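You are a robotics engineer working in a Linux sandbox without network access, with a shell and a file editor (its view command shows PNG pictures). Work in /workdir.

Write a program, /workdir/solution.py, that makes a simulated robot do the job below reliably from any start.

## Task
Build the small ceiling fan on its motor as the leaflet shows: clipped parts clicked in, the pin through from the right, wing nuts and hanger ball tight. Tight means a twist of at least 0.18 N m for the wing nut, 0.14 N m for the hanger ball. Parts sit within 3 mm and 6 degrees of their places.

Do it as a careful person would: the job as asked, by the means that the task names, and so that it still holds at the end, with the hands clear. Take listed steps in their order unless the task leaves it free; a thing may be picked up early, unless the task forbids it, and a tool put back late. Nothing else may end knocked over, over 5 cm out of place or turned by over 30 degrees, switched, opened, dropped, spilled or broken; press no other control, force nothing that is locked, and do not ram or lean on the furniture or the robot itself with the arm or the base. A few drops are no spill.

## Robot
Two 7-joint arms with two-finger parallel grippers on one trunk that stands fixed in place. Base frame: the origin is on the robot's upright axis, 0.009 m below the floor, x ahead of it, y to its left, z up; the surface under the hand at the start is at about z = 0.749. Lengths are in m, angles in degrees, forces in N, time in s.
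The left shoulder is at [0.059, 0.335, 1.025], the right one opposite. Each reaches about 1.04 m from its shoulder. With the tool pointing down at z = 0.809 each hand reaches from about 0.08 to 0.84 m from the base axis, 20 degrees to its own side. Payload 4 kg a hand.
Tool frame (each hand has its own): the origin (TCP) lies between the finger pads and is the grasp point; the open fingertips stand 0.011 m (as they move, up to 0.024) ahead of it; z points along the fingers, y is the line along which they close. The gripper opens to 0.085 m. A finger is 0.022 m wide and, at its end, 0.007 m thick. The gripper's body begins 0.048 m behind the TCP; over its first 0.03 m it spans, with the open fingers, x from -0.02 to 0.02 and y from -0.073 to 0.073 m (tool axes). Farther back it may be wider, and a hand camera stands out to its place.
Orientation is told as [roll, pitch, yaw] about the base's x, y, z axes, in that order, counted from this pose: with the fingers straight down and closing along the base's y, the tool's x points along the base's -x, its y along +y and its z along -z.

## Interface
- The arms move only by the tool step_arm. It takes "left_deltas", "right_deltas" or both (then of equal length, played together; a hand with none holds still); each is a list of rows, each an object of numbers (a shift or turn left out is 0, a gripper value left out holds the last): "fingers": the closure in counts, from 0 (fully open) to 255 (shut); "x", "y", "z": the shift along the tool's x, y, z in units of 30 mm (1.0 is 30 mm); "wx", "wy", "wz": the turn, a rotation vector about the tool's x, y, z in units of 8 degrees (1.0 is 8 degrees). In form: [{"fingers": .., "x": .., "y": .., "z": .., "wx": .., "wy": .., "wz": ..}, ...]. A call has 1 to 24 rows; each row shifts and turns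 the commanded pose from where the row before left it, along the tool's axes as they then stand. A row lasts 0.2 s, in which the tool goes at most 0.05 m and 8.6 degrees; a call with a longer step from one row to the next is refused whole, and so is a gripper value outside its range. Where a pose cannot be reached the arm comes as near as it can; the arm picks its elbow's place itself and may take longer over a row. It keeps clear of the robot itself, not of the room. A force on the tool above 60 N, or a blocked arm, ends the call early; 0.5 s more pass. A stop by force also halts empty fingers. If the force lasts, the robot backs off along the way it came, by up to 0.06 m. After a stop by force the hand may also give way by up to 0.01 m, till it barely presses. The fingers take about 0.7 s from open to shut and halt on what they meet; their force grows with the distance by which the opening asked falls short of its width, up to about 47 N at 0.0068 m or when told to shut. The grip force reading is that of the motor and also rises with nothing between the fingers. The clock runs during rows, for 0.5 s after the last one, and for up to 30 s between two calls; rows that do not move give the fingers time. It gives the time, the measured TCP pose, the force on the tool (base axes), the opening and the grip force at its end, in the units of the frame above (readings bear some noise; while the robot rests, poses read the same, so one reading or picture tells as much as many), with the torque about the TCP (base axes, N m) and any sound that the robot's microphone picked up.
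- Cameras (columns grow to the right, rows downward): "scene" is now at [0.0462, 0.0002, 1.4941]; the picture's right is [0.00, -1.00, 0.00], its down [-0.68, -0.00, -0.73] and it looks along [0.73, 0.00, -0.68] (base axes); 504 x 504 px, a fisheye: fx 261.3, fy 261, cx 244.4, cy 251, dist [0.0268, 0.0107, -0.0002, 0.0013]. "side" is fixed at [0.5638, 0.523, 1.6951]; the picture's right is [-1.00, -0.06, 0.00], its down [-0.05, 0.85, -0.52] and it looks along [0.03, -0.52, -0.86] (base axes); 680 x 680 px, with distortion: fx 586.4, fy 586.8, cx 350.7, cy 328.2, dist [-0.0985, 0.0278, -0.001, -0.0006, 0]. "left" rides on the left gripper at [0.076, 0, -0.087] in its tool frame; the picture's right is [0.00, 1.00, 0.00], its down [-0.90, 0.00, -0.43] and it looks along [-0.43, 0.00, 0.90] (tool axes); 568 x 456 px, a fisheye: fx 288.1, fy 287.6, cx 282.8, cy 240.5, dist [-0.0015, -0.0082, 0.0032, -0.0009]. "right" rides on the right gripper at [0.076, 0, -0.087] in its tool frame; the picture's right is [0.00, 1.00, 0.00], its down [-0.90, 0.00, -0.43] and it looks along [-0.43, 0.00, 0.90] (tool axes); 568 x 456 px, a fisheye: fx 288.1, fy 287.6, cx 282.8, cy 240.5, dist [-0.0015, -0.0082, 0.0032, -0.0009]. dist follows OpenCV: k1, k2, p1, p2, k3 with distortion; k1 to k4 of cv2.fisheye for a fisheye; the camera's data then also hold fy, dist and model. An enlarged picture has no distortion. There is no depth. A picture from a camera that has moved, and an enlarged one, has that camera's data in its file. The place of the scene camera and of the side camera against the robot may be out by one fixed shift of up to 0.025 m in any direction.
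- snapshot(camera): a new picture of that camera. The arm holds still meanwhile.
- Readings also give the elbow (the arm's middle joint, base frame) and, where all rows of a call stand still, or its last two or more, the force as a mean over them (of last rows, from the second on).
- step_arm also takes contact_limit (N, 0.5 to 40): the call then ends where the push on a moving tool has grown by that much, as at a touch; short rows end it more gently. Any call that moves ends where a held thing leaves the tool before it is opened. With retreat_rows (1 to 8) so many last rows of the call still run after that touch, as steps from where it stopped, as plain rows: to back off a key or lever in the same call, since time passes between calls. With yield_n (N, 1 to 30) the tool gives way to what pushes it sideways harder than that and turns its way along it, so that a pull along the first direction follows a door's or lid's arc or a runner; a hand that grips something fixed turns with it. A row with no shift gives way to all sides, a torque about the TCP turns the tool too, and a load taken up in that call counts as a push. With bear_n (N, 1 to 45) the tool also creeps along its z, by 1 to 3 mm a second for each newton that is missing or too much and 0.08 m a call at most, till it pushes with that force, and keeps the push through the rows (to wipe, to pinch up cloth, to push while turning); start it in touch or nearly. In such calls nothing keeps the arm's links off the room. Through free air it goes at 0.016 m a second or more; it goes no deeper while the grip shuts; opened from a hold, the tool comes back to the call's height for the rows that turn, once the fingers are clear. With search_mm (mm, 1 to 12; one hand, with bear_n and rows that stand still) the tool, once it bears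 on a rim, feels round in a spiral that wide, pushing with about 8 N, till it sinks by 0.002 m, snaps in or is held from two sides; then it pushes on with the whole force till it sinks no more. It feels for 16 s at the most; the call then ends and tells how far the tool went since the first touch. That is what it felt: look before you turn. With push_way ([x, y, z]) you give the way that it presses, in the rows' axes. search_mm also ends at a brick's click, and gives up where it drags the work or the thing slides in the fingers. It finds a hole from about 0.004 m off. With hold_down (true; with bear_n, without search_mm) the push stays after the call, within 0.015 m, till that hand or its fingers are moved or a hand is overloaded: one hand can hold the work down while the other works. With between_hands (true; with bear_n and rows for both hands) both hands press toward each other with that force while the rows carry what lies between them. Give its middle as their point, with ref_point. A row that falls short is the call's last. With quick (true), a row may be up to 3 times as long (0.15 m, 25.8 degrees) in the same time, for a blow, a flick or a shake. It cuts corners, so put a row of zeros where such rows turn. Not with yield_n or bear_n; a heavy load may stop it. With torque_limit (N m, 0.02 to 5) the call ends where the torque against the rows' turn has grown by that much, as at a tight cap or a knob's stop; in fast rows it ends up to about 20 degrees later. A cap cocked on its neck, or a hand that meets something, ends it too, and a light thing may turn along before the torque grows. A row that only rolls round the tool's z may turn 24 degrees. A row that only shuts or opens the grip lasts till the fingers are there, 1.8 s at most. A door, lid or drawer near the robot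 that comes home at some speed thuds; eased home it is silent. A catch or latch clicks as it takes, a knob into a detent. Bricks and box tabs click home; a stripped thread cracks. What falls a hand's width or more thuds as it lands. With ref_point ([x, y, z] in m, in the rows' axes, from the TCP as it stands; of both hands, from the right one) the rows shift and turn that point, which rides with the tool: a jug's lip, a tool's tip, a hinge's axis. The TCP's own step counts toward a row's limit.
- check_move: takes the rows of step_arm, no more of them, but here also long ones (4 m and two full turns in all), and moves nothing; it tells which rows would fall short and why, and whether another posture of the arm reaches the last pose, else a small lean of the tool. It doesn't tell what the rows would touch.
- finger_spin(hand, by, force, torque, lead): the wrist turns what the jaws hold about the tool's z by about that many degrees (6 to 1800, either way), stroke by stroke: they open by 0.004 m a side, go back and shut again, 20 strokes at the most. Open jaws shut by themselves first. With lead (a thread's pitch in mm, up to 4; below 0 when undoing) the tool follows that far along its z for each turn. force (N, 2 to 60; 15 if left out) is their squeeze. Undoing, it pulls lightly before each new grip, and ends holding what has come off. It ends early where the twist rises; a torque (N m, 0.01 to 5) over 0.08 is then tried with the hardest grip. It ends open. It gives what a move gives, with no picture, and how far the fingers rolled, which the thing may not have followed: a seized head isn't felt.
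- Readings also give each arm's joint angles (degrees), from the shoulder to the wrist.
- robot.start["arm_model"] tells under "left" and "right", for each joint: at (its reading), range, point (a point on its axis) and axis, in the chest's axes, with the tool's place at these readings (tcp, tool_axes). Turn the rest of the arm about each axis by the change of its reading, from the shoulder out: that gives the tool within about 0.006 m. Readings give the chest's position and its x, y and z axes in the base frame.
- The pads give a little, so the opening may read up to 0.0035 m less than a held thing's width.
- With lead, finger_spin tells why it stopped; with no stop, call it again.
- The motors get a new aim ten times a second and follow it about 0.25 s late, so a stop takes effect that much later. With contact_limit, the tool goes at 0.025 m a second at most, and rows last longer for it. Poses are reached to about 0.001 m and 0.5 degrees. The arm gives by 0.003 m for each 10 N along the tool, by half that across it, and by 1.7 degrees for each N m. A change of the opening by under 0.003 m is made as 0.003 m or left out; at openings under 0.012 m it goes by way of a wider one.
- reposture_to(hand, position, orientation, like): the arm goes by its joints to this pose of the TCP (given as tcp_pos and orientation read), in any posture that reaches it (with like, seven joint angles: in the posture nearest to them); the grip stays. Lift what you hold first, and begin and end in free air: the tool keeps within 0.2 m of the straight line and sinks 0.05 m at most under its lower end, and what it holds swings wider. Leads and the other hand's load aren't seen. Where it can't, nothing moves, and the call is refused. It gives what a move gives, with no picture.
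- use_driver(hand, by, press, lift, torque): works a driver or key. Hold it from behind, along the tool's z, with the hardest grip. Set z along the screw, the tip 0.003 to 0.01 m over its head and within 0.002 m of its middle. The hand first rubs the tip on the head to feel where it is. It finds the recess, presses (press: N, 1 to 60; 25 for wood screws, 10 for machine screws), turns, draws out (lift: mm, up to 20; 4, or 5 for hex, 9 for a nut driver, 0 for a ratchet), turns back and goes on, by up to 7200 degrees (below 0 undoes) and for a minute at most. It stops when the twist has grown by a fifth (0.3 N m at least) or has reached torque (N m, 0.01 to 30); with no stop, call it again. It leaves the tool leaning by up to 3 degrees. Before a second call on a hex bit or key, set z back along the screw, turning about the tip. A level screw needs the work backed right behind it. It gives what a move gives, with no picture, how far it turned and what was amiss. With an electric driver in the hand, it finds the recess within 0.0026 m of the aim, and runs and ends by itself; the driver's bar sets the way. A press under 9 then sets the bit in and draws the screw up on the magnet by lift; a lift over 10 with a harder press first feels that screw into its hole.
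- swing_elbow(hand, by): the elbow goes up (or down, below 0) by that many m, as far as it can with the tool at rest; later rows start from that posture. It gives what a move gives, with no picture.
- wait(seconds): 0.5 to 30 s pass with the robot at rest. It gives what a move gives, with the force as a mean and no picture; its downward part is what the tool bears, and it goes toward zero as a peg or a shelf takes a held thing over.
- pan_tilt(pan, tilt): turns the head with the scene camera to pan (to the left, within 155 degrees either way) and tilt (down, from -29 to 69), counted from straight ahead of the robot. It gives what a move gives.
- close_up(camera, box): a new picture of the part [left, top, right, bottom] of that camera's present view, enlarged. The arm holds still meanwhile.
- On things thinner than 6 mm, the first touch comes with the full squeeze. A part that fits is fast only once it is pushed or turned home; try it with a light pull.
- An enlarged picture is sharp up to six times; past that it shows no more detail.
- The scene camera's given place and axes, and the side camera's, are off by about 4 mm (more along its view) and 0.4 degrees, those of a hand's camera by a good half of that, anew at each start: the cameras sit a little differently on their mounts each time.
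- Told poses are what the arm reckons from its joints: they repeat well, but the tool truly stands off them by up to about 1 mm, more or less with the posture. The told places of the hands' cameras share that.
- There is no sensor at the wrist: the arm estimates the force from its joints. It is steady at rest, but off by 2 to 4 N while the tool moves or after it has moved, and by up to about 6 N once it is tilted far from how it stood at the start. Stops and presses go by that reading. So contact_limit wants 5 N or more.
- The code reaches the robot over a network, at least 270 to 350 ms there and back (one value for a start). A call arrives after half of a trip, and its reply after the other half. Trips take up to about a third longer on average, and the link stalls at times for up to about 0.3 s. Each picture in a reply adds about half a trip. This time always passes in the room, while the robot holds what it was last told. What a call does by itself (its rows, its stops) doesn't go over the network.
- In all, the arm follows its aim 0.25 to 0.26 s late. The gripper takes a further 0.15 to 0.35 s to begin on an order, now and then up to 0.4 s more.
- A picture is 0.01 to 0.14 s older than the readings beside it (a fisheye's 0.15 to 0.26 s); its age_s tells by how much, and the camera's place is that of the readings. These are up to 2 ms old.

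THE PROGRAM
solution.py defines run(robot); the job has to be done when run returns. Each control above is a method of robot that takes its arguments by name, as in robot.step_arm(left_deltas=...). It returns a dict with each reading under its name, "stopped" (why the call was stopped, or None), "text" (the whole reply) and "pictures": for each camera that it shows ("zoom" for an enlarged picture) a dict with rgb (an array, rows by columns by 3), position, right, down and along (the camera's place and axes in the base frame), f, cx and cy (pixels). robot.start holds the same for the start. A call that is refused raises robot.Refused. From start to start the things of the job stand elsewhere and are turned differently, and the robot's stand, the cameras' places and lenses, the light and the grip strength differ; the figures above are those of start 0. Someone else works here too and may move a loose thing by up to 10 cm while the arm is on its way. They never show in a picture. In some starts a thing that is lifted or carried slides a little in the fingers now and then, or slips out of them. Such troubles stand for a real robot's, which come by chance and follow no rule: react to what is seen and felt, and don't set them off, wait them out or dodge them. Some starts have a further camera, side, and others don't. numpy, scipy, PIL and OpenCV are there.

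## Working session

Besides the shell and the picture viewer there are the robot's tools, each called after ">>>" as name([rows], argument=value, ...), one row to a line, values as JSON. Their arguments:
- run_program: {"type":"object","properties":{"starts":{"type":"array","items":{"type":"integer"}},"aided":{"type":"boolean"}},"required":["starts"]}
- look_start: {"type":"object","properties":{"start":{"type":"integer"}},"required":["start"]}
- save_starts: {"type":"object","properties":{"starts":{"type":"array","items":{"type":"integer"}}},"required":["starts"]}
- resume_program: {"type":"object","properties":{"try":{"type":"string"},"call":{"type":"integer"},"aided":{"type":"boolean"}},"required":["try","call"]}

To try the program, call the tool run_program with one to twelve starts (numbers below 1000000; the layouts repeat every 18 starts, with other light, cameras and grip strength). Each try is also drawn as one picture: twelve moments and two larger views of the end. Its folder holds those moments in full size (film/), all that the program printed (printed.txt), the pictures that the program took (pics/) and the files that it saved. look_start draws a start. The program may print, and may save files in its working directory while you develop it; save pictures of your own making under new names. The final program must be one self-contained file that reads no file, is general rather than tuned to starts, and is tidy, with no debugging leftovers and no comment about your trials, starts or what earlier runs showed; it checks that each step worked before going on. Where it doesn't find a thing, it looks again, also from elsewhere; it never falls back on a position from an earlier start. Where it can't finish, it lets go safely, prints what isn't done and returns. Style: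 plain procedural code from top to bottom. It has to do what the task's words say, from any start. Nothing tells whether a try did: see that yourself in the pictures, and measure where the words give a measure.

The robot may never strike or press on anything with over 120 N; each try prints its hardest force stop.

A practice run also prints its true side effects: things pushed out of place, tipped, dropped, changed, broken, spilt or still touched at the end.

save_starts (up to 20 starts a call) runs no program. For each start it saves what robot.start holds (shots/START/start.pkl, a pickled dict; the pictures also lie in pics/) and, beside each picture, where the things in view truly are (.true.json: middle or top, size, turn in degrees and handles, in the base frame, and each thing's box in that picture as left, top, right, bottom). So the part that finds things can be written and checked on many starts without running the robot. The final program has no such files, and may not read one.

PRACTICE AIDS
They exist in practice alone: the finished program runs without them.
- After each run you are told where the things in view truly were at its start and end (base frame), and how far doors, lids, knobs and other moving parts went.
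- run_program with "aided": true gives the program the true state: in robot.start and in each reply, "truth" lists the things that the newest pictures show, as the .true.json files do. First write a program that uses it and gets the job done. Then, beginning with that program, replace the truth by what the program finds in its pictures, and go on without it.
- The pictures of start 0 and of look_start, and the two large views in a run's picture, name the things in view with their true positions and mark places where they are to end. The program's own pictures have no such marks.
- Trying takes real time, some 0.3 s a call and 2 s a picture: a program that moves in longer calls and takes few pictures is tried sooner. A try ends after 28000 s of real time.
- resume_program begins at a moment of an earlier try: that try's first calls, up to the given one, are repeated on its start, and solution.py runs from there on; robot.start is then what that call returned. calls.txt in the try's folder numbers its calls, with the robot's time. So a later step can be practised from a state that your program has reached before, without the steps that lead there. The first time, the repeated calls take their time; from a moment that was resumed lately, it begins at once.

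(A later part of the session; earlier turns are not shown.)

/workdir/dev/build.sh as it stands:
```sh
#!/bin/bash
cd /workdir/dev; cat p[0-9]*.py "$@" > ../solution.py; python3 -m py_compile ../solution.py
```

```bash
    note("pick", name, hand, "lean", between(grasp[:3, 2], -Z), "support", support, "shift", (thing["pose"] - planned)[:3, 3])
    keep("pick", view, [thing])
    if support < 0.22 or gap(thing["pose"], planned)[0] > 3:
        raise Failed(f"the {name} has moved")
    move["origin"] = settled(name, thing["pose"])
    grasp = over_bench(move["origin"] @ move["pose"], width)
    reach(hand, shift(*way * 18) @ grasp, 0.6)
    if feel_toward(hand, grasp) < 2.3:
        fingers(hand, 0)
    note("shut", opening(hand), width, read(hand, "finger_force"))
    if not max(width - (4.5 if move["seats"] else 30), 1.5) < opening(hand) < move["span"] + 3:
        fingers(hand, jaw)
        back_off(hand, way, 70)
        raise Failed(f"the fingers did not get hold of the {name}")
    off_middle = moved(inverse(tool(hand)), pinch_point(grasp, width))[1]
    move["pose"], STATE["load"] = inverse(thing["pose"]) @ tool(hand) @ shift(0, off_middle), move
    back_off(hand, way, 70 if way[2] < 0.99 else 45 if name == "downrod" else 25)
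    if measure_load(move, zoom(hand, pinch_point(tool(hand), width), frame_for(thing)), 3) < 0.15 and move["seats"]:
        raise Failed(f"the {name} is not in the fingers as planned")


def measure_load(move, view, looseness=1):
    """Finds how the thing sits in the fingers, searching more widely where it seems to have slid."""
    thing, hand = move["thing"], tool(move["hand"])
    name, guess, slack = thing["name"], hand @ inverse(move["pose"]), np.array([0.4, 0.3, 0.4, 1, 2, 1])
    if opening(move["hand"]) < 1.5:
        raise Failed(f"the {name} has slipped out")
    pose, support = fit(PARTS[name]["model"], guess, [view], slack * looseness, 3, hand)
    first = support
    if support < 0.85 * move.get("support", 0.4) or max(gap(pose, guess)) > 1.2 * looseness:
        evidence = evidence_for(name, view, all_but(thing))
        slides = STATE["random"].normal(0, [3.5, 3.5, 8], (40, 3))
        found = [fit(PARTS[name]["model"], hand @ shift(x, 0, z) @ about(Z * 17, Y * angle) @ inverse(move["pose"]),
                     [view], slack * [5, 1, 5, 1, 3, 1], 4, hand) for x, z, angle in slides]
        pose, support = max([(pose, support), *found], key=lambda entry: entry[1] - min(sum(gap(entry[0], guess)), 6) / 100
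                            + 0.5 * agreement(name, entry[0], view, evidence))
    note("load", name, first, support, (inverse(hand) @ (pose - guess))[:3, 3], turn_of(pose @ inverse(guess)) @ hand[:3, :3], "w", opening(move["hand"]))
    thing["pose"] = pose if support > 0.25 else guess
    keep("load", view, [thing])
    move.update(pose=inverse(thing["pose"]) @ hand, support=support)
    return support


def let_go(move, way, jaw):
    """Opens the fingers, draws back and sees whether the thing stays as it was left."""
    hand, thing = move["hand"], move["thing"]
    left = thing["pose"] = tool(hand) @ inverse(move["pose"])
    STATE["load"] = None
    fingers(hand, jaw)
    back_off(hand, way, 30 if abs(way[2] - 0.5) > 0.49 else 70)
    view = zoom(hand, left[:3, 3], frame_for(thing))
    support = refit(thing, [view], (1.5, 1.5, 1, 2, 2, 3), 3)
    note("let go", thing["name"], support, gap(thing["pose"], left), nearest_seat(thing)[1])
    keep("left", view, [thing])
    thing["sure"] = support > 0.35 and gap(thing["pose"], left)[0] < 2.5


def set_down(move, place, way, jaw):
    hand, width = move["hand"], move["width"]
    pose = over_bench(place @ move["pose"], width)
    travel(hand, shift(*way * 70) @ pose, [shift(*way * 14) @ pose])
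    measure_load(move, zoom(hand, pinch_point(tool(hand), width), frame_for(move["thing"])))
    feel_toward(hand, within_reach(hand, over_bench(place @ move["pose"], width)))
    let_go(move, way, jaw)


def put_back(move):
    """Returns what the hand holds to where it was taken from; if it is gone, it has to be looked for."""
    fingers(move["hand"], 0)
    if opening(move["hand"]) < 1.5:
        STATE.update(things=all_but(move["thing"]), load=None, surveyed=False)
    else:
        set_down(move, move["origin"], *move["take"])
        move["thing"]["sure"] = False


# ---------------------------------------------------------------- fitting the parts

def line_up(move):
    """Brings the held part just before its seat, judged in one picture of both; gives the seat as seen."""
    name, hand, seat = move["thing"]["name"], move["hand"], move["place"]
    way, lead = way_out(name), SEATS[name][2]
    travel(hand, shift(*way * (lead + 30)) @ seat @ move["pose"], [shift(*way * (lead + 9)) @ seat @ move["pose"]])
    view = zoom(hand, seat[:3, 3] + way * lead, 70)
    measure_load(move, view)
    motor, support = fit(MOTOR, STATE["motor"], [view], [1, 1, 0.5, 0.1, 0.1, 0.2], 2.5,
                         blockers=[solid_of(thing) for thing in STATE["things"]])
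    note("motor", support, (motor - STATE["motor"])[:3, 3])
    seat = motor @ inverse(STATE["motor"]) @ seat
    reach(hand, shift(*way * (lead + 2) + move.get("sway", 0)) @ seat @ move["pose"])
    return seat


def mount(move):
    """Puts the held part on its seat; where it catches, it is lined up anew, and then felt in."""
    name, hand, STATE["heard"] = move["thing"]["name"], move["hand"], ""
    way, (lead, short) = way_out(name), SEATS[name][2:]
    for attempt in range(2):
        goal = shift(*way * short) @ line_up(move) @ move["pose"]
        checkpoint("lined up " + name)
        if feel_toward(hand, goal) > 2.5 and attempt:
            reply = step(hand, [{}] * 6, bear_n=9, search_mm=4, push_way=(-way @ tool(hand)[:3, :3]).tolist())
            show(hand, reply, "search")
        left = (tool(hand) - goal)[:3, 3] @ way
        if left < 2.5:
            return let_go(move, *move["put"])
        back_off(hand, way, lead - left + 10)
        move["support"] = 1.0
    raise Failed(f"the {name} does not go on")


def easiest(courses, costs, width, things):
    """The hand and the course of tool poses that suit best, among those that leave the gripper room."""
    costs = np.array([strain(hand, courses).mean(1) + costs + gap(tool(hand), courses[0, 0])[0] / 1000
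                      for hand in STATE["hands"]])
    costs += STATE["random"].uniform(0, 0.5 * STATE["failures"], costs.shape)
    points = obstacles(things)
    points = points[np.linalg.norm(points - courses[0, 0, :3, 3], axis=1) < 200]
    for index in np.argsort(costs, None)[:np.isfinite(costs).sum()]:
        course = courses[index % len(courses)]
        if all(room(points, pose, width) > 2 for pose in course):
            note("easiest", STATE["hands"][index // len(courses)], costs.flat[index], between(course[0, :3, 2], -Z))
            return STATE["hands"][index // len(courses)], course
    raise Failed("no hand gets there")


def lean_on(hand, way, force, rest):
    """Builds up a push against the given direction, free of side load, till a snap or the force; then eases off."""
    sunk = np.zeros(3)
    for _ in range(14):
        felt = read(hand, "contact_force") - rest
        if "snap" in STATE["heard"] or felt @ way > force - 2:
            break
        nudge = (felt - way * min(force, felt @ way + 9)) / 1.8
        reply = follow(hand, [shift(*nudge) @ tool(hand)])
        show(hand, reply, "press")
        if reply["stopped"]:
            return
        sunk += nudge
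    follow(hand, line(tool(hand), shift(*-sunk) @ tool(hand), 10))


def push_home(thing, face, leans, force):
    """Presses on a face of the part (a pose with z out of its middle) with the shut fingertips, flat or by an edge."""
    (seat, distance), way = nearest_seat(thing), way_out(thing["name"])
    poses = np.array([seat @ face @ spin @ turn(Y * lean) @ DOWN @ shift(aside, 0, -fingertip(0)) for spin in ROUND
                      for lean in leans for aside in ([10.5 * np.sign(lean)] if lean else [0, 3, -3])])
    hand, (pose,) = easiest(poses[:, None], between(poses[:, :3, 2], -Z) ** 0.5 / 2, 0, all_but(thing))
    before = shift(*way * (distance + 7)) @ pose
    park(other(hand))
    travel(hand, shift(0, 0, 30) @ before, width=0)
    reach(hand, before, 0.5)
    rest = read(hand, "contact_force")
    feel_toward(hand, pose, 6)
    lean_on(hand, way, force, rest)
    glide(hand, [before, shift(0, 0, 25) @ before], 8, 15)


def click_in(thing):
    if "snap" not in STATE["heard"]:
        push_home(thing, shift(*2 * PARTS[thing["name"]]["middle"]), span(20, 4), 55)
    if "snap" not in STATE["heard"]:
        raise Failed(f"the {thing['name']} has not clicked")


def push_through(thing):
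    leans = [side * lean for side in (1, -1) for lean in range(45, 80, 5)]
    push_home(thing, shift(-14) @ turn(Y * -90), leans, min(12 + 8 * STATE["failures"], 36))


def screw_nut(thing):
    """Drives the wing nut down with the fingers as a loose fork, half a turn at a time, till it is tight."""
    (seat, distance), jaw, stroke = nearest_seat(thing), 12.5, 204
    forks = np.array([shift(*thing["pose"][:3, 3] + 10 * Z) @ turn(moved(turn(Z * bearing), Y * -lean)) @ spin @ DOWN
                      @ shift(0, 0, -fingertip(jaw))
                      for lean in range(0, 18, 2) for bearing in span(90, 15) for spin in ROUND])
    rolls = np.array([turn(Z * roll) for roll in range(0, stroke + 50, 25)])
    hand, (fork, *_) = easiest(shift(0, 0, 11) @ forks[:, None] @ rolls, between(forks[:, :3, 2], -Z) / 8, jaw,
                               all_but(thing))
    done = (heading(fork[:3, 0]) - heading(thing["pose"][:3, 1])) % 180
    park(other(hand))
    travel(hand, shift(0, 0, 20) @ fork @ turn(Z * done), width=jaw)
    for count in range(24):
        above = shift(0, 0, -min(0.4 * count, distance)) @ fork @ turn(Z * done)
        reach(hand, above, 0.9)
        if feel_toward(hand, shift(0, 0, -11) @ above) > 3:
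            break
        rows = int((stroke - done) / 21) + 1
        reply = step(hand, [{"wz": (stroke - done) / rows / 8}] * rows, torque_limit=TWIST)
        show(hand, reply, f"stroke {count}")
        thing["pose"] = (shift(*seat[:3, 3] + Z * max(distance - 0.4 * (count + 1), 0))
                         @ turn(Z * (heading(tool(hand)[:3, 1]) + stroke - 180)))
        if resisted(reply):
            step(hand, [{"wz": -1.5}])
            reply = step(hand, [{"wz": 0.5}] * 14, torque_limit=TWIST)
            show(hand, reply, "confirm")
            step(hand, [{"wz": -1.5}])
            fingers(hand, 25)
            back_off(hand, Z, 25)
            if resisted(reply):
                return
            break
        step(hand, [{"wz": -2.55} | jaws(18), {}, {"z": -11 / 30}, {}, {"wz": -2.55} | jaws(jaw)] + [{"wz": -2.55}] * 8)
        done = 0
    raise Failed("the wing nut is not yet tight")


TWIST = 0.3


def resisted(reply):
    return "torque" in (reply["stopped"] or "")


def screw_ball(thing):
    """Screws the ball down, a third of a turn with each new grip, till it is tight."""
    centre, width = thing["pose"][:3, 3], 40
    holds = np.array([shift(*centre) @ hold["pose"] for hold in PARTS["hanger ball"]["grips"]])
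    turns = np.array([about(centre, -Z * angle) for angle in range(0, 161, 8)])
    hand, course = easiest(turns @ holds[:, None], between(holds[:, :3, 2], -Z) / 15, width + 14, all_but(thing))
    stroke = list(course[:16])
    park(other(hand))
    travel(hand, shift(0, 0, 30) @ stroke[0], width=width + 14)
    feel_toward(hand, stroke[0])
    checkpoint("at ball")
    for count in range(20):
        reach(hand, stroke[0], 0.6)
        fingers(hand, 0)
        show(hand, STATE["reading"], "gripped")
        reply = follow(hand, stroke[1:], torque_limit=TWIST)
        show(hand, reply, f"stroke {count} {gap(tool(hand), stroke[0])[1]:.0f}")
        if resisted(reply):
            fingers(hand, width + 10)
            fingers(hand, 0)
            reply = follow(hand, [about(centre, -Z * angle) @ tool(hand) for angle in range(3, 40, 3)], torque_limit=TWIST)
            show(hand, reply, f"confirm {gap(tool(hand), stroke[0])[1]:.0f}")
        fingers(hand, width + 14)
        if resisted(reply):
            return back_off(hand, Z, 30)
        glide(hand, stroke[int(gap(tool(hand), stroke[0])[1] / 8)::-1], 5)
    raise Failed("the hanger ball is not yet tight")


FASTENINGS = {"terminal block": click_in, "capacitor": click_in, "wing nut": screw_nut, "pin": push_through,
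              "hanger ball": screw_ball}


def rod_sway():
    """How far the top of the fitted downrod stands off the motor's axis."""
    rod = next(thing for thing in fitted_things() if thing["name"] == "downrod")
    views = look_twice(rod)
    support = refit(rod, views, (0.5, 0.5, 0.3, 1, 1, 0.1), 3)
    note("sway", support, moved(rod["pose"], 120 * Z) - moved(STATE["motor"], 120 * Z), rod["pose"][:3, 2] * 120)
    keep("swaya", views[0], [rod]), keep("swayb", views[1], [rod])
    return (rod["pose"][:3, 2] - Z) * 120


def carry(thing, direct=True):
    """Takes the thing to its seat, or to a place from which it can get there."""
    move = plan(thing, direct)
    if move["final"] and thing["name"] in ON_ROD:
        move["sway"] = rod_sway()
    pick(move)
    checkpoint("picked " + thing["name"], move)
    thing.update(handled=True, tries=0)
    if move["final"]:
        mount(move)
    else:
        set_down(move, move["place"], *move["put"])


def advance(name):
    """Takes the next small step toward having one more part of this name fitted."""
    loose = [thing for thing in STATE["things"] if not thing["fitted"]]
    due = [thing for thing in loose if thing["name"] == name]
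    if name == "blade" and STATE["failures"] < 6:
        due = [thing for thing in loose if thing["name"] != name and under_fan(thing)] or due
    if STATE["load"]:
        return put_back(STATE["load"])
    if not STATE["surveyed"]:
        return survey()
    if not due:
        STATE["surveyed"] = False
        raise Failed(f"no {name} is to be seen")
    thing = min(due, key=lambda thing: (not thing["handled"], gap(thing["pose"], STATE["motor"])[0]))
    if not thing["sure"]:
        inspect(thing)
    if thing["name"] != name:
        return carry(thing, direct=False)
    seat, distance = nearest_seat(thing)
    if thing["fast"] and distance > 2.5:
        thing.update(sure=False, fast=np.isinf(distance))
        raise Failed(f"the {name} is not home")
    if thing["fast"] or (name not in FASTENINGS and distance < 2):
        note("FITTED", name, (inverse(seat) @ thing["pose"])[:3, 3], between(seat[:3, 2], thing["pose"][:3, 2]), "failures", STATE["failures"])
        thing.update(pose=seat, fitted=True)
        STATE["failures"] = 0
    elif name in FASTENINGS and distance < SEATS[name][2] - 1:
        thing["sure"] = False
        FASTENINGS[name](thing)
        thing.update(fast=True, pose=nearest_seat(thing)[0])
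    else:
        carry(thing)


def prepare():
    """Finds the motor and learns which hands can work on it."""
    for hand in HANDS:
        park(hand)
    view, motors = find_motor(), {}
    for hand in HANDS[::-1]:
        try:
            motors[hand] = measure_motor(hand)
            note("motor", hand, motors[hand][:3, 3], STATE["correction"][hand][:3, 3], turn_of(STATE["correction"][hand]))
        except Failed as failure:
            print(f"The {hand} arm is left out: {failure}.")
    if not motors:
        raise Failed("neither hand could measure the motor")
    set_motor(np.mean(list(motors.values()), 0))
    STATE.update(hands=list(motors), leaflet=match_leaflet(view))


def undone():
    return [name for name in SEATS for _ in range(missing(name, fitted_things()))]


def attempt(action, *arguments):
    try:
        action(*arguments)
    except (Failed, STATE["robot"].Refused) as failure:
        note("FAILED", action.__name__, arguments[:1] if action is advance else "", failure)
        print(f"Setback: {failure}.")
        STATE["failures"] += 1
        STATE["surveyed"] &= STATE["failures"] % 4 > 0


def assemble():
    for _ in range(250):
        if not undone() or STATE["failures"] >= 14:
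            break
        if STATE["hands"]:
            attempt(advance, undone()[0])
        else:
            attempt(prepare)
        checkpoint("step")
    if STATE["load"]:
        attempt(put_back, STATE["load"])
    for hand in HANDS:
        attempt(park, hand)
    print(f"Not done: {', '.join(undone())}." if undone() else "The fan is built.")


def run(robot):
    STATE.clear()
    STATE.update(robot=robot, start=robot.start, reading=robot.start, things=[], load=None, hands=[], heard="",
                 failures=0, surveyed=False, greens={}, correction={hand: np.eye(4) for hand in HANDS},
                 random=np.random.default_rng(0))
    assemble()
EOF
cat > /tmp/e.py <<'EOF'
from ed import *
import re
s=open('/workdir/dev/p5_see.py').read().replace('STATE["bench tone"]','STATE["greens"]'); open('/workdir/dev/p5_see.py','w').write(s)
s=open('/workdir/dev/dv.py').read().replace("STATE['bench tone']={}","STATE['greens']={}; STATE['failures']=0"); open('/workdir/dev/dv.py','w').write(s)
rep('p5','"fitted": False, "sure": False}','"sure": False, "handled": False, "fast": False, "fitted": False}')
rep('p1','STATE["heard"] = STATE.get("heard", "") + reply.get("heard", "")','STATE["heard"] += reply.get("heard", "")')
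drop('end_grips')
rep('p3',' + end_grips(21.9)','',' + end_grips(19.05)','',' + end_grips(17.3)','',
 '''
        + grips(shift(8) @ turn(Z * 90), 44, span(40), (3.5,), cost=3, seats=False)''','',
 'cost + 4 / depth','cost + 7 / depth',
 '''            "grips": {key: np.array([hold[key] for hold in holds]) for key in holds[0]},
''','''            "grips": holds,
''',
 '"black", 1, [LYING, UPRIGHT]','"black", 1, [LYING, UPRIGHT, ON_END]','"orange", 1, [LYING, UPRIGHT]','"orange", 1, [LYING, UPRIGHT, ON_END]',
 'UPRIGHT, LYING, INVERTED = Y * 0, Y * 90, Y * 180','UPRIGHT, LYING, INVERTED, ON_END = Y * 0, Y * 90, Y * 180, X * 90')
rep('p6','(3 if name == "pin" else 8)','{"pin": 3, "wing nut": 15}.get(name, 8)')
fun('''
def step(hand, rows, **options):
    reply = call("step_arm", **{f"{hand}_deltas": rows}, **options)
    if STATE["load"] and "left the tool" in (reply["stopped"] or ""):
        raise Failed(f"the {STATE['load']['thing']['name']} has slipped out")
    return reply
''')
fun('''
def travel(hand, goal, then=(), width=None):
    """Swings the arm round its shoulder to the goal, over all that stands between, and on along further poses.

    The fingers take the given opening before the hand comes down.
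    """
    load, change = STATE["load"], width is not None and abs(width - opening(hand)) > 1.5
    body = np.concatenate([gripper_points(opening(hand), 5), gripper_points(width if change else 0, 5)])
    if load:
        body = np.concatenate([body, cloud_of(load["thing"]["name"], inverse(load["pose"]))[::7]])
    twist = read(hand, "joint angles")[6] * (1 if hand == "right" else -1)
    start, end = to_polar(hand, tool(hand), twist), to_polar(hand, goal, posture(hand, goal)[3])
    course = np.linspace(start, end, 80)
    if "bench" in STATE:
        points = np.array([moved(from_polar(hand, values), body) for values in course])
        heights = height_map(obstacles(all_but(load and load["thing"])), 20)(points)
        lifts = (np.maximum(heights, STATE["bench"][2, 3] + 40) + 20 - points[..., 2]).max(1)
        course[:, 2] = np.maximum(course[:, 2], (course[:, 2] + lifts)[lifts > 0].max(initial=0))
    poses = [from_polar(hand, values) for values in course]
    path = line(tool(hand), poses[0])
    for pose, following in zip(poses, poses[1:]):
        if len(line(path[-1], following)) > 1:
            path += line(path[-1], pose)
    if not sweep(hand, path + poses[-1:], 15):
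        reposture(hand, shift(0, 0, 60) @ poses[-1])
    if change:
        fingers(hand, width)
    glide(hand, [within_reach(hand, pose) for pose in (poses[-1], goal, *then)], 5)


def look(hand, point, distance, half, direction=Z):
    pose, _ = viewpoint(hand, point, distance, direction)
    if pose is None:
        raise Failed("there is no place to look from")
    park(other(hand))
    travel(hand, pose, width=85)
    return zoom(hand, point, half)


def survey():
    """Finds all loose things anew in pictures of the whole bench, from other sides too while any is missing."""
    things, views = [thing for thing in STATE["things"] if thing["fitted"] or nearest_seat(thing)[1] < np.inf], []
    known, random = len(things), STATE["random"]
    for number in range(3):
        direction = sightline(25 * bool(number or STATE["failures"] > 3), random.uniform(90, 270))
        middle = STATE["bench"] @ shift(*random.uniform([10, -30], [50, 30]))
        places = [moved(middle, [x * (-1) ** row, 400 - 225 * row, 0]) for row in range(5) for x in (-150, 0, 150)]
        views += [look(nearer_hand(place), place, 420, 190, direction) for place in places]
        STATE["leaflet"], _ = fit(LEAFLET, STATE["leaflet"] @ shift(-5), views, [15, 15, 0.01, 0.01, 0.01, 3], 20)
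        things += take_stock(views[-len(places):], things)
        note("stock", number, [(thing["name"], round(thing["merit"], 2)) for thing in things[known:]], "MISSING", [name for name in PARTS if missing(name, things)])
        if not any(missing(name, things) for name in PARTS):
            break
    STATE.update(things=things, surveyed=True)
    for thing in things[known:]:
        refit(thing, views)


def inspect(thing):
    """Measures a thing from two sides; it is struck off where it is not there."""
    name, middle, views = thing["name"], middle_of(thing["name"], thing["pose"]), look_twice(thing)
    hunches = [thing["pose"] @ spin for spin in ROUND[:12 if name == "wing nut" and thing["pose"][2, 2] > 0.9 else 1]]
    on_seat = np.isfinite(nearest_seat(thing)[1])
    thing["pose"], merit = recognise(name, views, evidence_for(name, views[0], all_but(thing)) * (not on_seat),
                                     project(views[0], middle), 12, cloud_of(name, thing["pose"])[:, 2].min(), hunches)
    support = refit(thing, views, reach=2)
    note("inspect", name, on_seat, merit, support, middle_of(name, thing["pose"]) - middle, "low", cloud_of(name, thing["pose"])[:, 2].min() - STATE["bench"][2, 3], "tilt", between(thing["pose"][:3, 2], Z))
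    keep("insa", views[0], [thing]), keep("insb", views[1], [thing])
    if support < 0.27 and not thing["fast"]:
        STATE.update(things=all_but(thing), surveyed=False)
        raise Failed(f"the {name} is not where it was")
    if name in ("capacitor", "terminal block") and not on_seat:
        find_top(thing, views[0]["camera"])
    thing["sure"] = True
''')
fun('''
def look(hand, point, distance, half, direction=Z):
    pose, _ = viewpoint(hand, point, distance, direction)
    if pose is None:
        raise Failed("there is no place to look from")
    park(other(hand))
    travel(hand, pose, width=85)
    return zoom(hand, point, half)


def look_twice(thing):
    """Two close views of the thing, from directions well apart in which little hides it."""
    name, radius, middle = thing["name"], PARTS[thing["name"]]["radius"], middle_of(thing["name"], thing["pose"])
    hand, points, options = nearer_hand(middle), cloud_of(name, thing["pose"])[::20] + 2 * Z, []
    blockers = np.concatenate(fixed_solids() + [solid_of(rival) for rival in all_but(thing)])
    for way in [sightline(slant, bearing) for slant in (15, 30, 45) for bearing in range(0, 360, 45)]:
        pose, cost = viewpoint(hand, middle, 230 + radius, way)
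        if cost < 50:
            eye = (pose @ MOUNT)[:3, 3]
            cost += between(way, Z) / 30 + 15 * hidden(eye, points, blockers).mean()
            options.append((way, cost + STATE["random"].uniform(0, STATE["failures"]), eye - middle))
    if not options:
        raise Failed(f"the {name} cannot be looked at")
    first = min(options, key=second)
    last = min(options, key=lambda option: option[1] + (min(between(option[2], first[2]) - 40, 0) / 8) ** 2)
    return [look(hand, middle, 230 + radius, 20 + radius, option[0]) for option in (first, last)]
''')
fun('''
def follow(hand, path, **options):
    rows = rows_along(tool(hand), path)
    for first in range(0, len(rows), 24):
        reply = step(hand, rows[first:first + 24], **options)
        if reply["stopped"]:
            break
    return reply


def sweep(hand, waypoints, tolerance, pace=45.0):
    """Goes through free air by way of these poses, and tells whether the arm got to the last."""
    path = [pose for start, end in zip([tool(hand)] + waypoints, waypoints) for pose in line(start, end, pace)]
    if stopped := follow(hand, path)["stopped"]:
        raise Failed(stopped)
    if max(gap(tool(hand), path[-1])) > tolerance:
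        note("short", gap(tool(hand), path[-1]), read(hand, "joint angles"), posture(hand, path[-1])[:4])
    return max(gap(tool(hand), path[-1])) <= tolerance


def glide(hand, waypoints, tolerance, pace=45.0):
    if not sweep(hand, waypoints, tolerance, pace):
        raise Failed("the arm fell short")
''')
rep('p6','reposture(hand, shift(0, 0, 60) @ poses[-1])','reposture(hand, within_reach(hand, shift(0, 0, 60) @ poses[-1]))')
rep('x_dev','''    cv2.imwrite("k%04d''','''    for t in things:
        c = [(np.linalg.norm(e := middle_of(t["name"], t["pose"]) - 1000 * np.array(q["centre"])), e, q.get("tilt"), q.get("yaw")) for q in DEV.get("truth", []) if TN.get(q["name"]) == t["name"]]
        if c and tag[-1] != "a":
            c = min(c, key=lambda x: x[0]); note("   err" + "!!!" * int(c[0] > 2.5), tag, t["name"], c[1], "tilt %.0f/%s" % (between(t["pose"][:3, 2], Z), c[2]))
    cv2.imwrite("k%04d''', 'DEV = {"calls"', '''TN={'small blade':'blade','blade clamp':'clamp','short downrod':'downrod','clevis pin':'pin','yoke cover':'yoke cover','ceiling canopy':'canopy','wing nut':'wing nut'}
DEV = {"calls"''')
EOF
PYTHONPATH=. python3 /tmp/e.py
cat > t_plan.py <<'EOF'
exec(open('/workdir/dev/dv.py').read())
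def note(*a): pass
for n in (map(int,sys.argv[1:]) if sys.argv[1:] else SETS):
    D=setup(n); th,STATE['leaflet']=pickle.load(open('/workdir/my/things%d.pkl'%n,'rb'))
    STATE.update(start=pickle.load(open('/workdir/shots/%d/start.pkl'%n,'rb')),hands=HANDS,random=np.random.default_rng(0),load=None)
    th=[t for t in th if t['name']!='downrod']+[dict(name='downrod',pose=STATE['bench']@ROD_STAND)]
    STATE['things']=th; vs=[prep(v) for v in D['survey']]+[prep(v) for c in D['close'] for v in c[1]]
    for t in th:
        t.update(fitted=False,sure=False)
        if t['name']!='downrod': refit(t,vs)
    out=[]; T=time.time()
    def go(t,direct=True):
        t0=time.time(); s=t['name'].split()[-1]+('' if direct else '*')
        for k in range(6):
            try: m=plan(t,direct)
            except Failed: s+=' !!!'; t['pose']=free_seats(t['name'])[0] if direct else t['pose']; break
            s+=' %.0f%s%s'%(m['cost'],m['hand'][0],'' if m['seats'] else '~'); t['pose']=m['place']
            if m['final'] or not direct: break
        t['fitted']=direct; out.append(s+(' (%.0fs)'%(time.time()-t0) if time.time()-t0>3 else ''))
    for name in SEATS:
        if name=='blade':
            out.append('UNDER:%d'%sum(under_fan(t) for t in th if t['name']==name))
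            for t in th:
                if not t['fitted'] and t['name']!=name and under_fan(t): go(t,False)
        for t in sorted([t for t in th if t['name']==name],key=lambda t:gap(t['pose'],STATE['motor'])[0]): go(t)
    print(n,', '.join(out),'%.0fs'%(time.time()-T),flush=True)
EOF
export OMP_NUM_THREADS=1 OPENBLAS_NUM_THREADS=1; (timeout 550 python3 t_plan.py 0 1 2 3 4 5 > /tmp/a.txt 2>&1 & timeout 550 python3 t_plan.py 6 8 10 12 14 17 > /tmp/b.txt 2>&1; wait); cat /tmp/a.txt /tmp/b.txt
```

```text
0 block 14l 7l, capacitor 11l 5r, UNDER:1, cover* 7r, nut* 9r, blade 18l~ 3l, blade 3l, blade 2r, blade 17l~ 5l, clamp 3r, clamp 4r, clamp 4r, clamp 4r, nut 9r 5r, nut 4r, nut 5r, nut 10r 5r, downrod 1r, pin 12r 6r (5s), cover 2l, canopy 2r, ball 2r 15s
1 block 10r 2r, capacitor 11r 5r, UNDER:1, blade 2l, blade 2l, blade 2l, blade 5l, clamp 3r, clamp 3r, clamp 3r, clamp 4r, nut 10r 4r, nut 9r 4r, nut 6r, nut 16r~ 5r, downrod 1r, pin 10r 7r, cover 2r (5s), canopy 2r, ball 2r 13s
2 block 2r, capacitor 11l 6l, UNDER:1, blade 3l, blade 1l, blade 2l, blade 3l, clamp 3r, clamp 3r, clamp 3r, clamp 4r, nut 9l, nut 10r 5r, nut 9r 4r, nut 2r, downrod 1r, pin 6r, cover 3l, canopy 2r, ball 2r 6s
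3 block 7r, capacitor 6l, UNDER:1, blade 2l, blade 2r, blade 6r, blade 4r, clamp 3r, clamp 3r, clamp 4r, clamp 4r, nut 9r 4r, nut 10r 5r, nut 2r, nut 5r, downrod 1r, pin 6r, cover 3r (5s), canopy 2r, ball 2r 10s
4 block 2r, capacitor 8l, UNDER:1, cover* 7r, blade 5l, blade 1l, blade 4l, blade 2l, clamp 3r, clamp 3r, clamp 4r, clamp 4r, nut 1r, nut 2r, nut 9r 5r, nut 5r, downrod 1r, cover 2l (3s), canopy 2r, ball 2r 6s
5 block 12l 7l, capacitor 11r 5r, UNDER:1, cover* 7r, blade 2l, blade 2r, blade 13l 4l, blade 2r, clamp 6r, clamp 3r, clamp 4r, clamp 4r, nut 9r, nut 9r 5r, nut 14r 5r, nut 6r, downrod 1r, pin 15r~ 6r (9s), cover 2r (3s), canopy 2r, ball 2r 17s
6 block 1l, capacitor 11r 6r, UNDER:1, cover* 7r, nut* 8r~, blade 2l, blade 2l, blade 5l, blade 15l~ 6l, clamp 4r, clamp 3r, clamp 4r, clamp 4r, nut 2r, nut 12r~ 5r, nut 5r, nut 10r 5r, downrod 1r, pin 6r, cover 2r, canopy 2r, ball 2r 9s
8 block 2r, capacitor 11r 5r, UNDER:2, pin* 8r, blade 4l, blade 2l, blade 2l, blade 16l~ 6l, clamp 3r, clamp 3r, clamp 3r, clamp 4r, nut 2r, nut 2r, nut 10r 5r, nut 11r 5r, downrod 1r, pin 6r, cover 3r (5s), canopy 2r, ball 2r 9s
10 block 11r 2r, capacitor 11r 2r, UNDER:0, pin* 9r, nut* 5r, blade 2r, blade 2r, blade 2r, blade 2r, clamp 3r, clamp 3r, clamp 3r, clamp 3r, nut 4r, nut 2r, nut 2r, nut 11r 5r, downrod 1r, pin 6r, cover 3r (5s), canopy 2r, ball 2r 10s
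12 block 13l~ 6l, capacitor 6l, UNDER:2, cover* 7r, nut* 12r~, blade 3l, blade 14l~ 4l, blade 2l, blade 4l, clamp 3r, clamp 3r, clamp 4r, clamp 4r, nut 9r 4r, nut 2r, nut 9r 5r, nut 5r, downrod 1r, pin 6l, cover 2l, canopy 2r, ball 2r 11s
14 block 12r 6r, capacitor 11r 5l, UNDER:1, cover* 7r, nut* 9r, blade 3l, blade 2l, blade 13l 5r, blade 7l, clamp 3r, clamp 3r, clamp 4r, clamp 4r, nut 4r, nut 9r, nut 5r, nut 10r, downrod 1r, pin 8r, cover 2r (3s), canopy 2r, ball 2r 9s
17 block 11l 2l, capacitor 6r, UNDER:1, blade 2r, blade 1l, blade 2l, blade 5l, clamp 3r, clamp 3r, clamp 3r, clamp 4r, nut 9r 5r, nut 10r 4r, nut 4r, nut 5r, downrod 1r, pin 3r, cover 3r (5s), canopy 2r, ball 2r 10s
```

```bash
cd /workdir/dev && ./build.sh x_dev.py && python3 -m pyflakes ../solution.py 2>&1 | head
```

```text
python3.13: No module named pyflakes
```

>>> run_program(starts=[1,3,7], aided=true)

```text
start 1: the program ran to its end; ended at 2834 s after 1432 calls; force stops 0; side effects: none; picture: runs/025_start1/film.png
truly, at the start (base frame, m): small blade middle [0.463, 0.28, 0.759], turned -87.0 degrees; blade clamp middle [0.748, -0.272, 0.764], turned -2.0 degrees; small blade middle [0.586, 0.309, 0.765], turned 88.0 degrees; blade clamp middle [0.746, -0.328, 0.764], turned -2.0 degrees; small blade middle [0.676, 0.305, 0.765], turned 88.0 degrees; blade clamp middle [0.743, -0.375, 0.764], turned 3.0 degrees; small blade middle [0.766, 0.301, 0.765], turned 88.0 degrees; blade clamp middle [0.741, -0.44, 0.764], turned -2.0 degrees; short downrod middle [0.593, -0.271, 0.815], turned -92.0 degrees; clevis pin middle [0.631, -0.428, 0.753], turned 165.0 degrees; yoke cover middle [0.436, -0.046, 0.775], turned 134.0 degrees; ceiling canopy middle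 [0.513, -0.508, 0.764], turned 47.0 degrees; wing nut middle [0.606, -0.153, 0.753], turned -172.0 degrees; wing nut middle [0.661, -0.219, 0.753], turned 136.0 degrees; wing nut middle [0.802, -0.397, 0.753], turned -84.0 degrees; wing nut middle [0.86, -0.39, 0.753], turned -163.0 degrees
truly, at the end (base frame, m): small blade middle [0.463, 0.28, 0.759], turned -87.0 degrees; blade clamp middle [0.748, -0.272, 0.764], turned -2.0 degrees; small blade middle [0.586, 0.309, 0.765], turned 88.0 degrees; blade clamp middle [0.746, -0.328, 0.764], turned -2.0 degrees; small blade middle [0.676, 0.305, 0.765], turned 88.0 degrees; blade clamp middle [0.743, -0.375, 0.764], turned 3.0 degrees; small blade middle [0.766, 0.301, 0.765], turned 88.0 degrees; blade clamp middle [0.741, -0.44, 0.764], turned -2.0 degrees; short downrod middle [0.593, -0.271, 0.815], turned -92.0 degrees; clevis pin middle [0.631, -0.428, 0.753], turned 165.0 degrees; yoke cover middle [0.436, -0.046, 0.775], turned 134.0 degrees; ceiling canopy middle [0.513, -0.508, 0.764], turned 47.0 degrees; wing nut middle [0.606, -0.153, 0.753], turned -172.0 degrees; wing nut middle [0.661, -0.219, 0.753], turned 136.0 degrees; wing nut middle [0.802, -0.397, 0.753], turned -84.0 degrees; wing nut middle [0.86, -0.39, 0.753], turned -163.0 degrees
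Setback: the capacitor has not clicked.
Setback: the capacitor is not where it was.
Setback: the capacitor is not where it was.
Setback: the capacitor is not where it was.
Setback: the capacitor is not where it was.
Setback: no capacitor is to be seen.
Setback: the capacitor is not where it was.
Setback: the capacitor is not where it was.
Setback: the capacitor is not where it was.
Setback: no grip suits the capacitor.
Setback: no grip suits the capacitor.
Setback: no grip suits the capacitor.
Setback: the capacitor is not where it was.
Setback: the capacitor is not where it was.
Not done: capacitor, blade, blade, blade, blade, clamp, clamp, clamp, clamp, wing nut, wing nut, wing nut, wing nut, downrod, pin, yoke cover, canopy, hanger ball.

start 3: the program ran to its end; ended at 4422 s after 2380 calls; force stops 0; side effects: none; picture: runs/025_start3/film.png
truly, at the start (base frame, m): small blade middle [0.502, 0.152, 0.759], turned -84.0 degrees; blade clamp middle [0.76, -0.393, 0.765], turned -12.0 degrees; small blade middle [0.632, 0.194, 0.766], turned 84.0 degrees; blade clamp middle [0.753, -0.435, 0.765], turned -4.0 degrees; small blade middle [0.722, 0.185, 0.766], turned 84.0 degrees; blade clamp middle [0.75, -0.5, 0.765], turned -9.0 degrees; small blade middle [0.848, 0.2, 0.76], turned 71.0 degrees; blade clamp middle [0.744, -0.563, 0.765], turned -6.0 degrees; short downrod middle [0.605, -0.385, 0.816], turned -96.0 degrees; clevis pin middle [0.671, -0.44, 0.754], turned 117.0 degrees; yoke cover middle [0.513, -0.405, 0.776], turned -102.0 degrees; ceiling canopy middle [0.466, -0.559, 0.765], turned -127.0 degrees; wing nut middle [0.652, -0.303, 0.754], turned -79.0 degrees; wing nut middle [0.679, -0.422, 0.754], turned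 -66.0 degrees; wing nut middle [0.663, -0.519, 0.757], turned -4.0 degrees; wing nut middle [0.608, -0.546, 0.754], turned -9.0 degrees
truly, at the end (base frame, m): small blade middle [0.544, -0.243, 0.803], turned -141.0 degrees; blade clamp middle [0.72, -0.211, 0.809], turned -51.0 degrees; small blade middle [0.786, -0.048, 0.803], turned 38.0 degrees; blade clamp middle [0.598, -0.2, 0.809], turned -140.0 degrees; small blade middle [0.566, -0.025, 0.803], turned 129.0 degrees; blade clamp middle [0.609, -0.078, 0.809], turned 128.0 degrees; small blade middle [0.763, -0.265, 0.803], turned -51.0 degrees; blade clamp middle [0.731, -0.09, 0.809], turned 38.0 degrees; short downrod middle [0.605, -0.385, 0.816], turned -96.0 degrees; clevis pin middle [0.671, -0.44, 0.754], turned 117.0 degrees; yoke cover middle [0.513, -0.405, 0.776], turned -102.0 degrees; ceiling canopy middle [0.466, -0.559, 0.765], turned -127.0 degrees; wing nut middle [0.561, 0.337, 0.753], turned 177.0 degrees; wing nut middle [0.719, -0.211, 0.821], turned 25.0 degrees; wing nut middle [0.598, -0.2, 0.821], turned -112.0 degrees; wing nut middle [0.61, -0.079, 0.821], turned 120.0 degrees
Setback: the capacitor does not go on.
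Setback: the arm fell short.
Setback: the wing nut is not where it was.
Setback: the wing nut is not where it was.
Setback: the wing nut is not where it was.
Setback: the wing nut is not where it was.
Setback: the wing nut is not where it was.
Setback: the fingers did not get hold of the wing nut.
Setback: the wing nut is not where it was.
Setback: the fingers did not get hold of the wing nut.
Setback: the fingers did not get hold of the wing nut.
Setback: the wing nut is not where it was.
Setback: the wing nut is not yet tight.
Setback: the arm fell short.
Setback: the arm fell short.
Setback: the arm fell short.
Setback: the arm fell short.
Setback: the arm fell short.
Setback: the arm fell short.
Setback: the arm fell short.
Setback: the arm fell short.
Setback: the arm fell short.
Setback: the arm fell short.
Setback: the wing nut has moved.
Setback: the wing nut is not where it was.
Setback: the wing nut is not where it was.
Setback: the wing nut is not where it was.
Not done: wing nut, downrod, pin, yoke cover, canopy, hanger ball.

start 7: the program ran to its end; ended at 2481 s after 1305 calls; force stops 0; side effects: none; picture: runs/025_start7/film.png
truly, at the start (base frame, m): small blade middle [0.526, 0.257, 0.768], turned 88.0 degrees; blade clamp middle [0.777, -0.328, 0.766], turned -2.0 degrees; small blade middle [0.678, 0.093, 0.754], turned -3.0 degrees; blade clamp middle [0.775, -0.384, 0.766], turned -2.0 degrees; small blade middle [0.706, 0.25, 0.768], turned 88.0 degrees; blade clamp middle [0.769, -0.443, 0.766], turned -1.0 degrees; small blade middle [0.884, 0.221, 0.754], turned 157.0 degrees; blade clamp middle [0.77, -0.496, 0.766], turned -2.0 degrees; short downrod middle [0.622, -0.326, 0.818], turned -92.0 degrees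; clevis pin middle [0.65, -0.464, 0.756], turned 86.0 degrees; yoke cover middle [0.501, -0.308, 0.777], turned 11.0 degrees; ceiling canopy middle [0.547, -0.6, 0.766], turned -153.0 degrees; wing nut middle [0.731, -0.274, 0.756], turned 100.0 degrees; wing nut middle [0.665, -0.299, 0.756], turned -133.0 degrees; wing nut middle [0.688, -0.402, 0.758], turned -12.0 degrees; wing nut middle [0.559, -0.493, 0.756], turned 25.0 degrees
truly, at the end (base frame, m): small blade middle [0.526, 0.257, 0.768], turned 88.0 degrees; blade clamp middle [0.777, -0.328, 0.766], turned -2.0 degrees; small blade middle [0.678, 0.093, 0.754], turned -3.0 degrees; blade clamp middle [0.775, -0.384, 0.766], turned -2.0 degrees; small blade middle [0.706, 0.25, 0.768], turned 88.0 degrees; blade clamp middle [0.769, -0.443, 0.766], turned -1.0 degrees; small blade middle [0.884, 0.221, 0.754], turned 157.0 degrees; blade clamp middle [0.77, -0.496, 0.766], turned -2.0 degrees; short downrod middle [0.622, -0.326, 0.818], turned -92.0 degrees; clevis pin middle [0.65, -0.464, 0.756], turned 86.0 degrees; yoke cover middle [0.501, -0.308, 0.777], turned 11.0 degrees; ceiling canopy middle [0.547, -0.6, 0.766], turned -153.0 degrees; wing nut middle [0.731, -0.274, 0.756], turned 100.0 degrees; wing nut middle [0.665, -0.299, 0.756], turned -133.0 degrees; wing nut middle [0.688, -0.402, 0.758], turned -12.0 degrees; wing nut middle [0.559, -0.493, 0.756], turned 25.0 degrees
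Setback: the capacitor is not where it was.
Setback: the capacitor is not where it was.
Setback: the capacitor is not where it was.
Setback: no grip suits the capacitor.
Setback: no grip suits the capacitor.
Setback: no grip suits the capacitor.
Setback: no grip suits the capacitor.
Setback: no grip suits the capacitor.
Setback: no capacitor is to be seen.
Setback: the capacitor is not where it was.
Setback: the capacitor is not where it was.
Setback: no grip suits the capacitor.
Setback: the capacitor is not where it was.
Setback: the capacitor is not where it was.
Not done: capacitor, blade, blade, blade, blade, clamp, clamp, clamp, clamp, wing nut, wing nut, wing nut, wing nut, downrod, pin, yoke cover, canopy, hanger ball.
```

```bash
cd /workdir; cat > S <<'EOF'
#!/bin/bash
# S run-prefix : short summary of each start of a run
for d in $(ls -dv /workdir/runs/${1}*); do echo "## $(basename $d) fitted $(grep -c FITTED $d/log.txt) | $(tail -1 $d/printed.txt) | $(tail -1 $d/log.txt)"; grep -E "FAILED|STOPPED|thud|crack|short|Error|MISSING \([a-z]|!!!|search" $d/log.txt | grep -v "torque grew" | sed "s,; the commanded pose is now the measured one,," | cut -c1-${W:-150} | head -${N:-14}; done
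EOF
chmod +x S; ./S 025
```

```text
## 025_start1 fitted 1 | Not done: capacitor, blade, blade, blade, blade, clamp, clamp, clamp, clamp, wing nut, wing nut, wing nut, wing nut, downrod, pin, yoke cover, canopy, hanger ball. | 1432 t2833 real time 1808.36 cpu 436.18
294 t546 STOPPED step_arm stopped in row 1 (right hand): the arm was blocked
295 t547 FAILED advance (capacitor) the capacitor has not clicked
304 t562 FAILED advance (capacitor) the capacitor is not where it was
380 t718 FAILED advance (capacitor) the capacitor is not where it was
456 t875 FAILED advance (capacitor) the capacitor is not where it was
531 t1029 FAILED advance (capacitor) the capacitor is not where it was
599 t1146 stock 0 ((blade 1.14) (blade 1.12) (blade 1.11) (blade 1.07) (canopy 1.05) (yoke cover 0.96) (downrod 2.53) (clamp 1.07) (clamp 1.05) (clamp
664 t1284 stock 1 ((blade 1.14) (blade 1.12) (blade 1.11) (blade 1.07) (canopy 1.05) (yoke cover 0.96) (downrod 2.53) (clamp 1.07) (clamp 1.05) (clamp
729 t1402 stock 2 ((blade 1.14) (blade 1.12) (blade 1.11) (blade 1.07) (canopy 1.05) (yoke cover 0.96) (downrod 2.53) (clamp 1.07) (clamp 1.05) (clamp
730 t1411 FAILED advance (capacitor) no capacitor is to be seen
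804 t1566 FAILED advance (capacitor) the capacitor is not where it was
880 t1721 FAILED advance (capacitor) the capacitor is not where it was
948 t1837 stock 0 ((blade 1.11) (blade 1.10) (blade 1.09) (blade 1.07) (canopy 1.05) (yoke cover 0.99) (downrod 2.47) (clamp 1.09) (clamp 1.04) (clamp
1015 t1980 stock 1 ((blade 1.11) (blade 1.10) (blade 1.09) (blade 1.07) (canopy 1.05) (yoke cover 0.99) (downrod 2.47) (clamp 1.09) (clamp 1.04) (clam
## 025_start3 fitted 13 | Not done: wing nut, downrod, pin, yoke cover, canopy, hanger ball. | 2380 t4422 real time 3259.63 cpu 251.16
235 t459 STOPPED step_arm stopped in row 6 (left hand): it sank and bears again, or is held from two sides
235 t459 search stopped in row 6 (left hand): it sank and bears again, or is held from two sides [ 665.2 -146.   825.4] [-2.3  2.2  0.8] [-0.47 -0.21 
236 t460 FAILED advance (capacitor) the capacitor does not go on
293 t553 short (4.38 0.22) [ 75.7  68.3  49.1  77.9   9.2  10.3 -69.6] (585.08 90.13 36.89 121.03)
293 t553 FAILED advance (capacitor) the arm fell short
351 t658 STOPPED step_arm stopped in row 6 (left hand): it sank and bears again, or is held from two sides
351 t658 search stopped in row 6 (left hand): it sank and bears again, or is held from two sides [ 666.3 -147.6  826.6] [ 0.   1.6 -0.1] [-0.39 -0.03 
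730 t1296    err!!! left wing nut [-0.86  2.62  1.54] tilt 90/117
740 t1313 FAILED advance (wing nut) the wing nut is not where it was
831 t1477    err!!! load wing nut [ 0.55 -1.7  -4.27] tilt 100/90
836 t1484    err!!! left wing nut [ 4.87 -6.82  2.01] tilt 90/117
846 t1501 FAILED advance (wing nut) the wing nut is not where it was
920 t1631 FAILED advance (wing nut) the wing nut is not where it was
1012 t1792    err!!! load wing nut [ 1.55 -0.93 -3.69] tilt 99/93
## 025_start7 fitted 1 | Not done: capacitor, blade, blade, blade, blade, clamp, clamp, clamp, clamp, wing nut, wing nut, wing nut, wing nut, downrod, pin, yoke cover, canopy, hanger ball. | 1305 t2481 real time 1577.00 cpu 368.46
129 t261 short (27.87 78.88) [  62.2   76.6   99.6   98.1   90.8 -109.  -175.1] (390.52 81.02 36.03 -42.78)
224 t428 search None [666.  -81.8 824.2] [-0.8 -1.7  9.6] [0.23 0.05 0.05] w26.0 {the right tool went since the first touch:(-0.01 0.00 -0.01)}
225 t429 SOUND heard thud
235 t444 short (125.99 76.51) [  -2.8   75.1 -103.3   47.5  -97.6  -99.2  175.4] (696.13 63.76 98.71 119.75)
239 t458 FAILED advance (capacitor) the capacitor is not where it was
381 t711 FAILED advance (capacitor) the capacitor is not where it was
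456 t856 FAILED advance (capacitor) the capacitor is not where it was
539 t1015 FAILED advance (capacitor) no grip suits the capacitor
605 t1121 stock 0 ((blade 1.22) (blade 1.22) (blade 1.13) (blade 1.11) (canopy 1.11) (yoke cover 1.08) (downrod 2.54) (clamp 1.18) (clamp 1.17) (clamp
683 t1280 FAILED advance (capacitor) no grip suits the capacitor
696 t1307 FAILED advance (capacitor) no grip suits the capacitor
709 t1338 FAILED advance (capacitor) no grip suits the capacitor
722 t1364 FAILED advance (capacitor) no grip suits the capacitor
789 t1486 stock 0 ((blade 1.20) (blade 1.20) (blade 1.17) (blade 1.16) (canopy 1.13) (yoke cover 1.08) (downrod 2.62) (clamp 1.19) (clamp 1.18) (clamp
```

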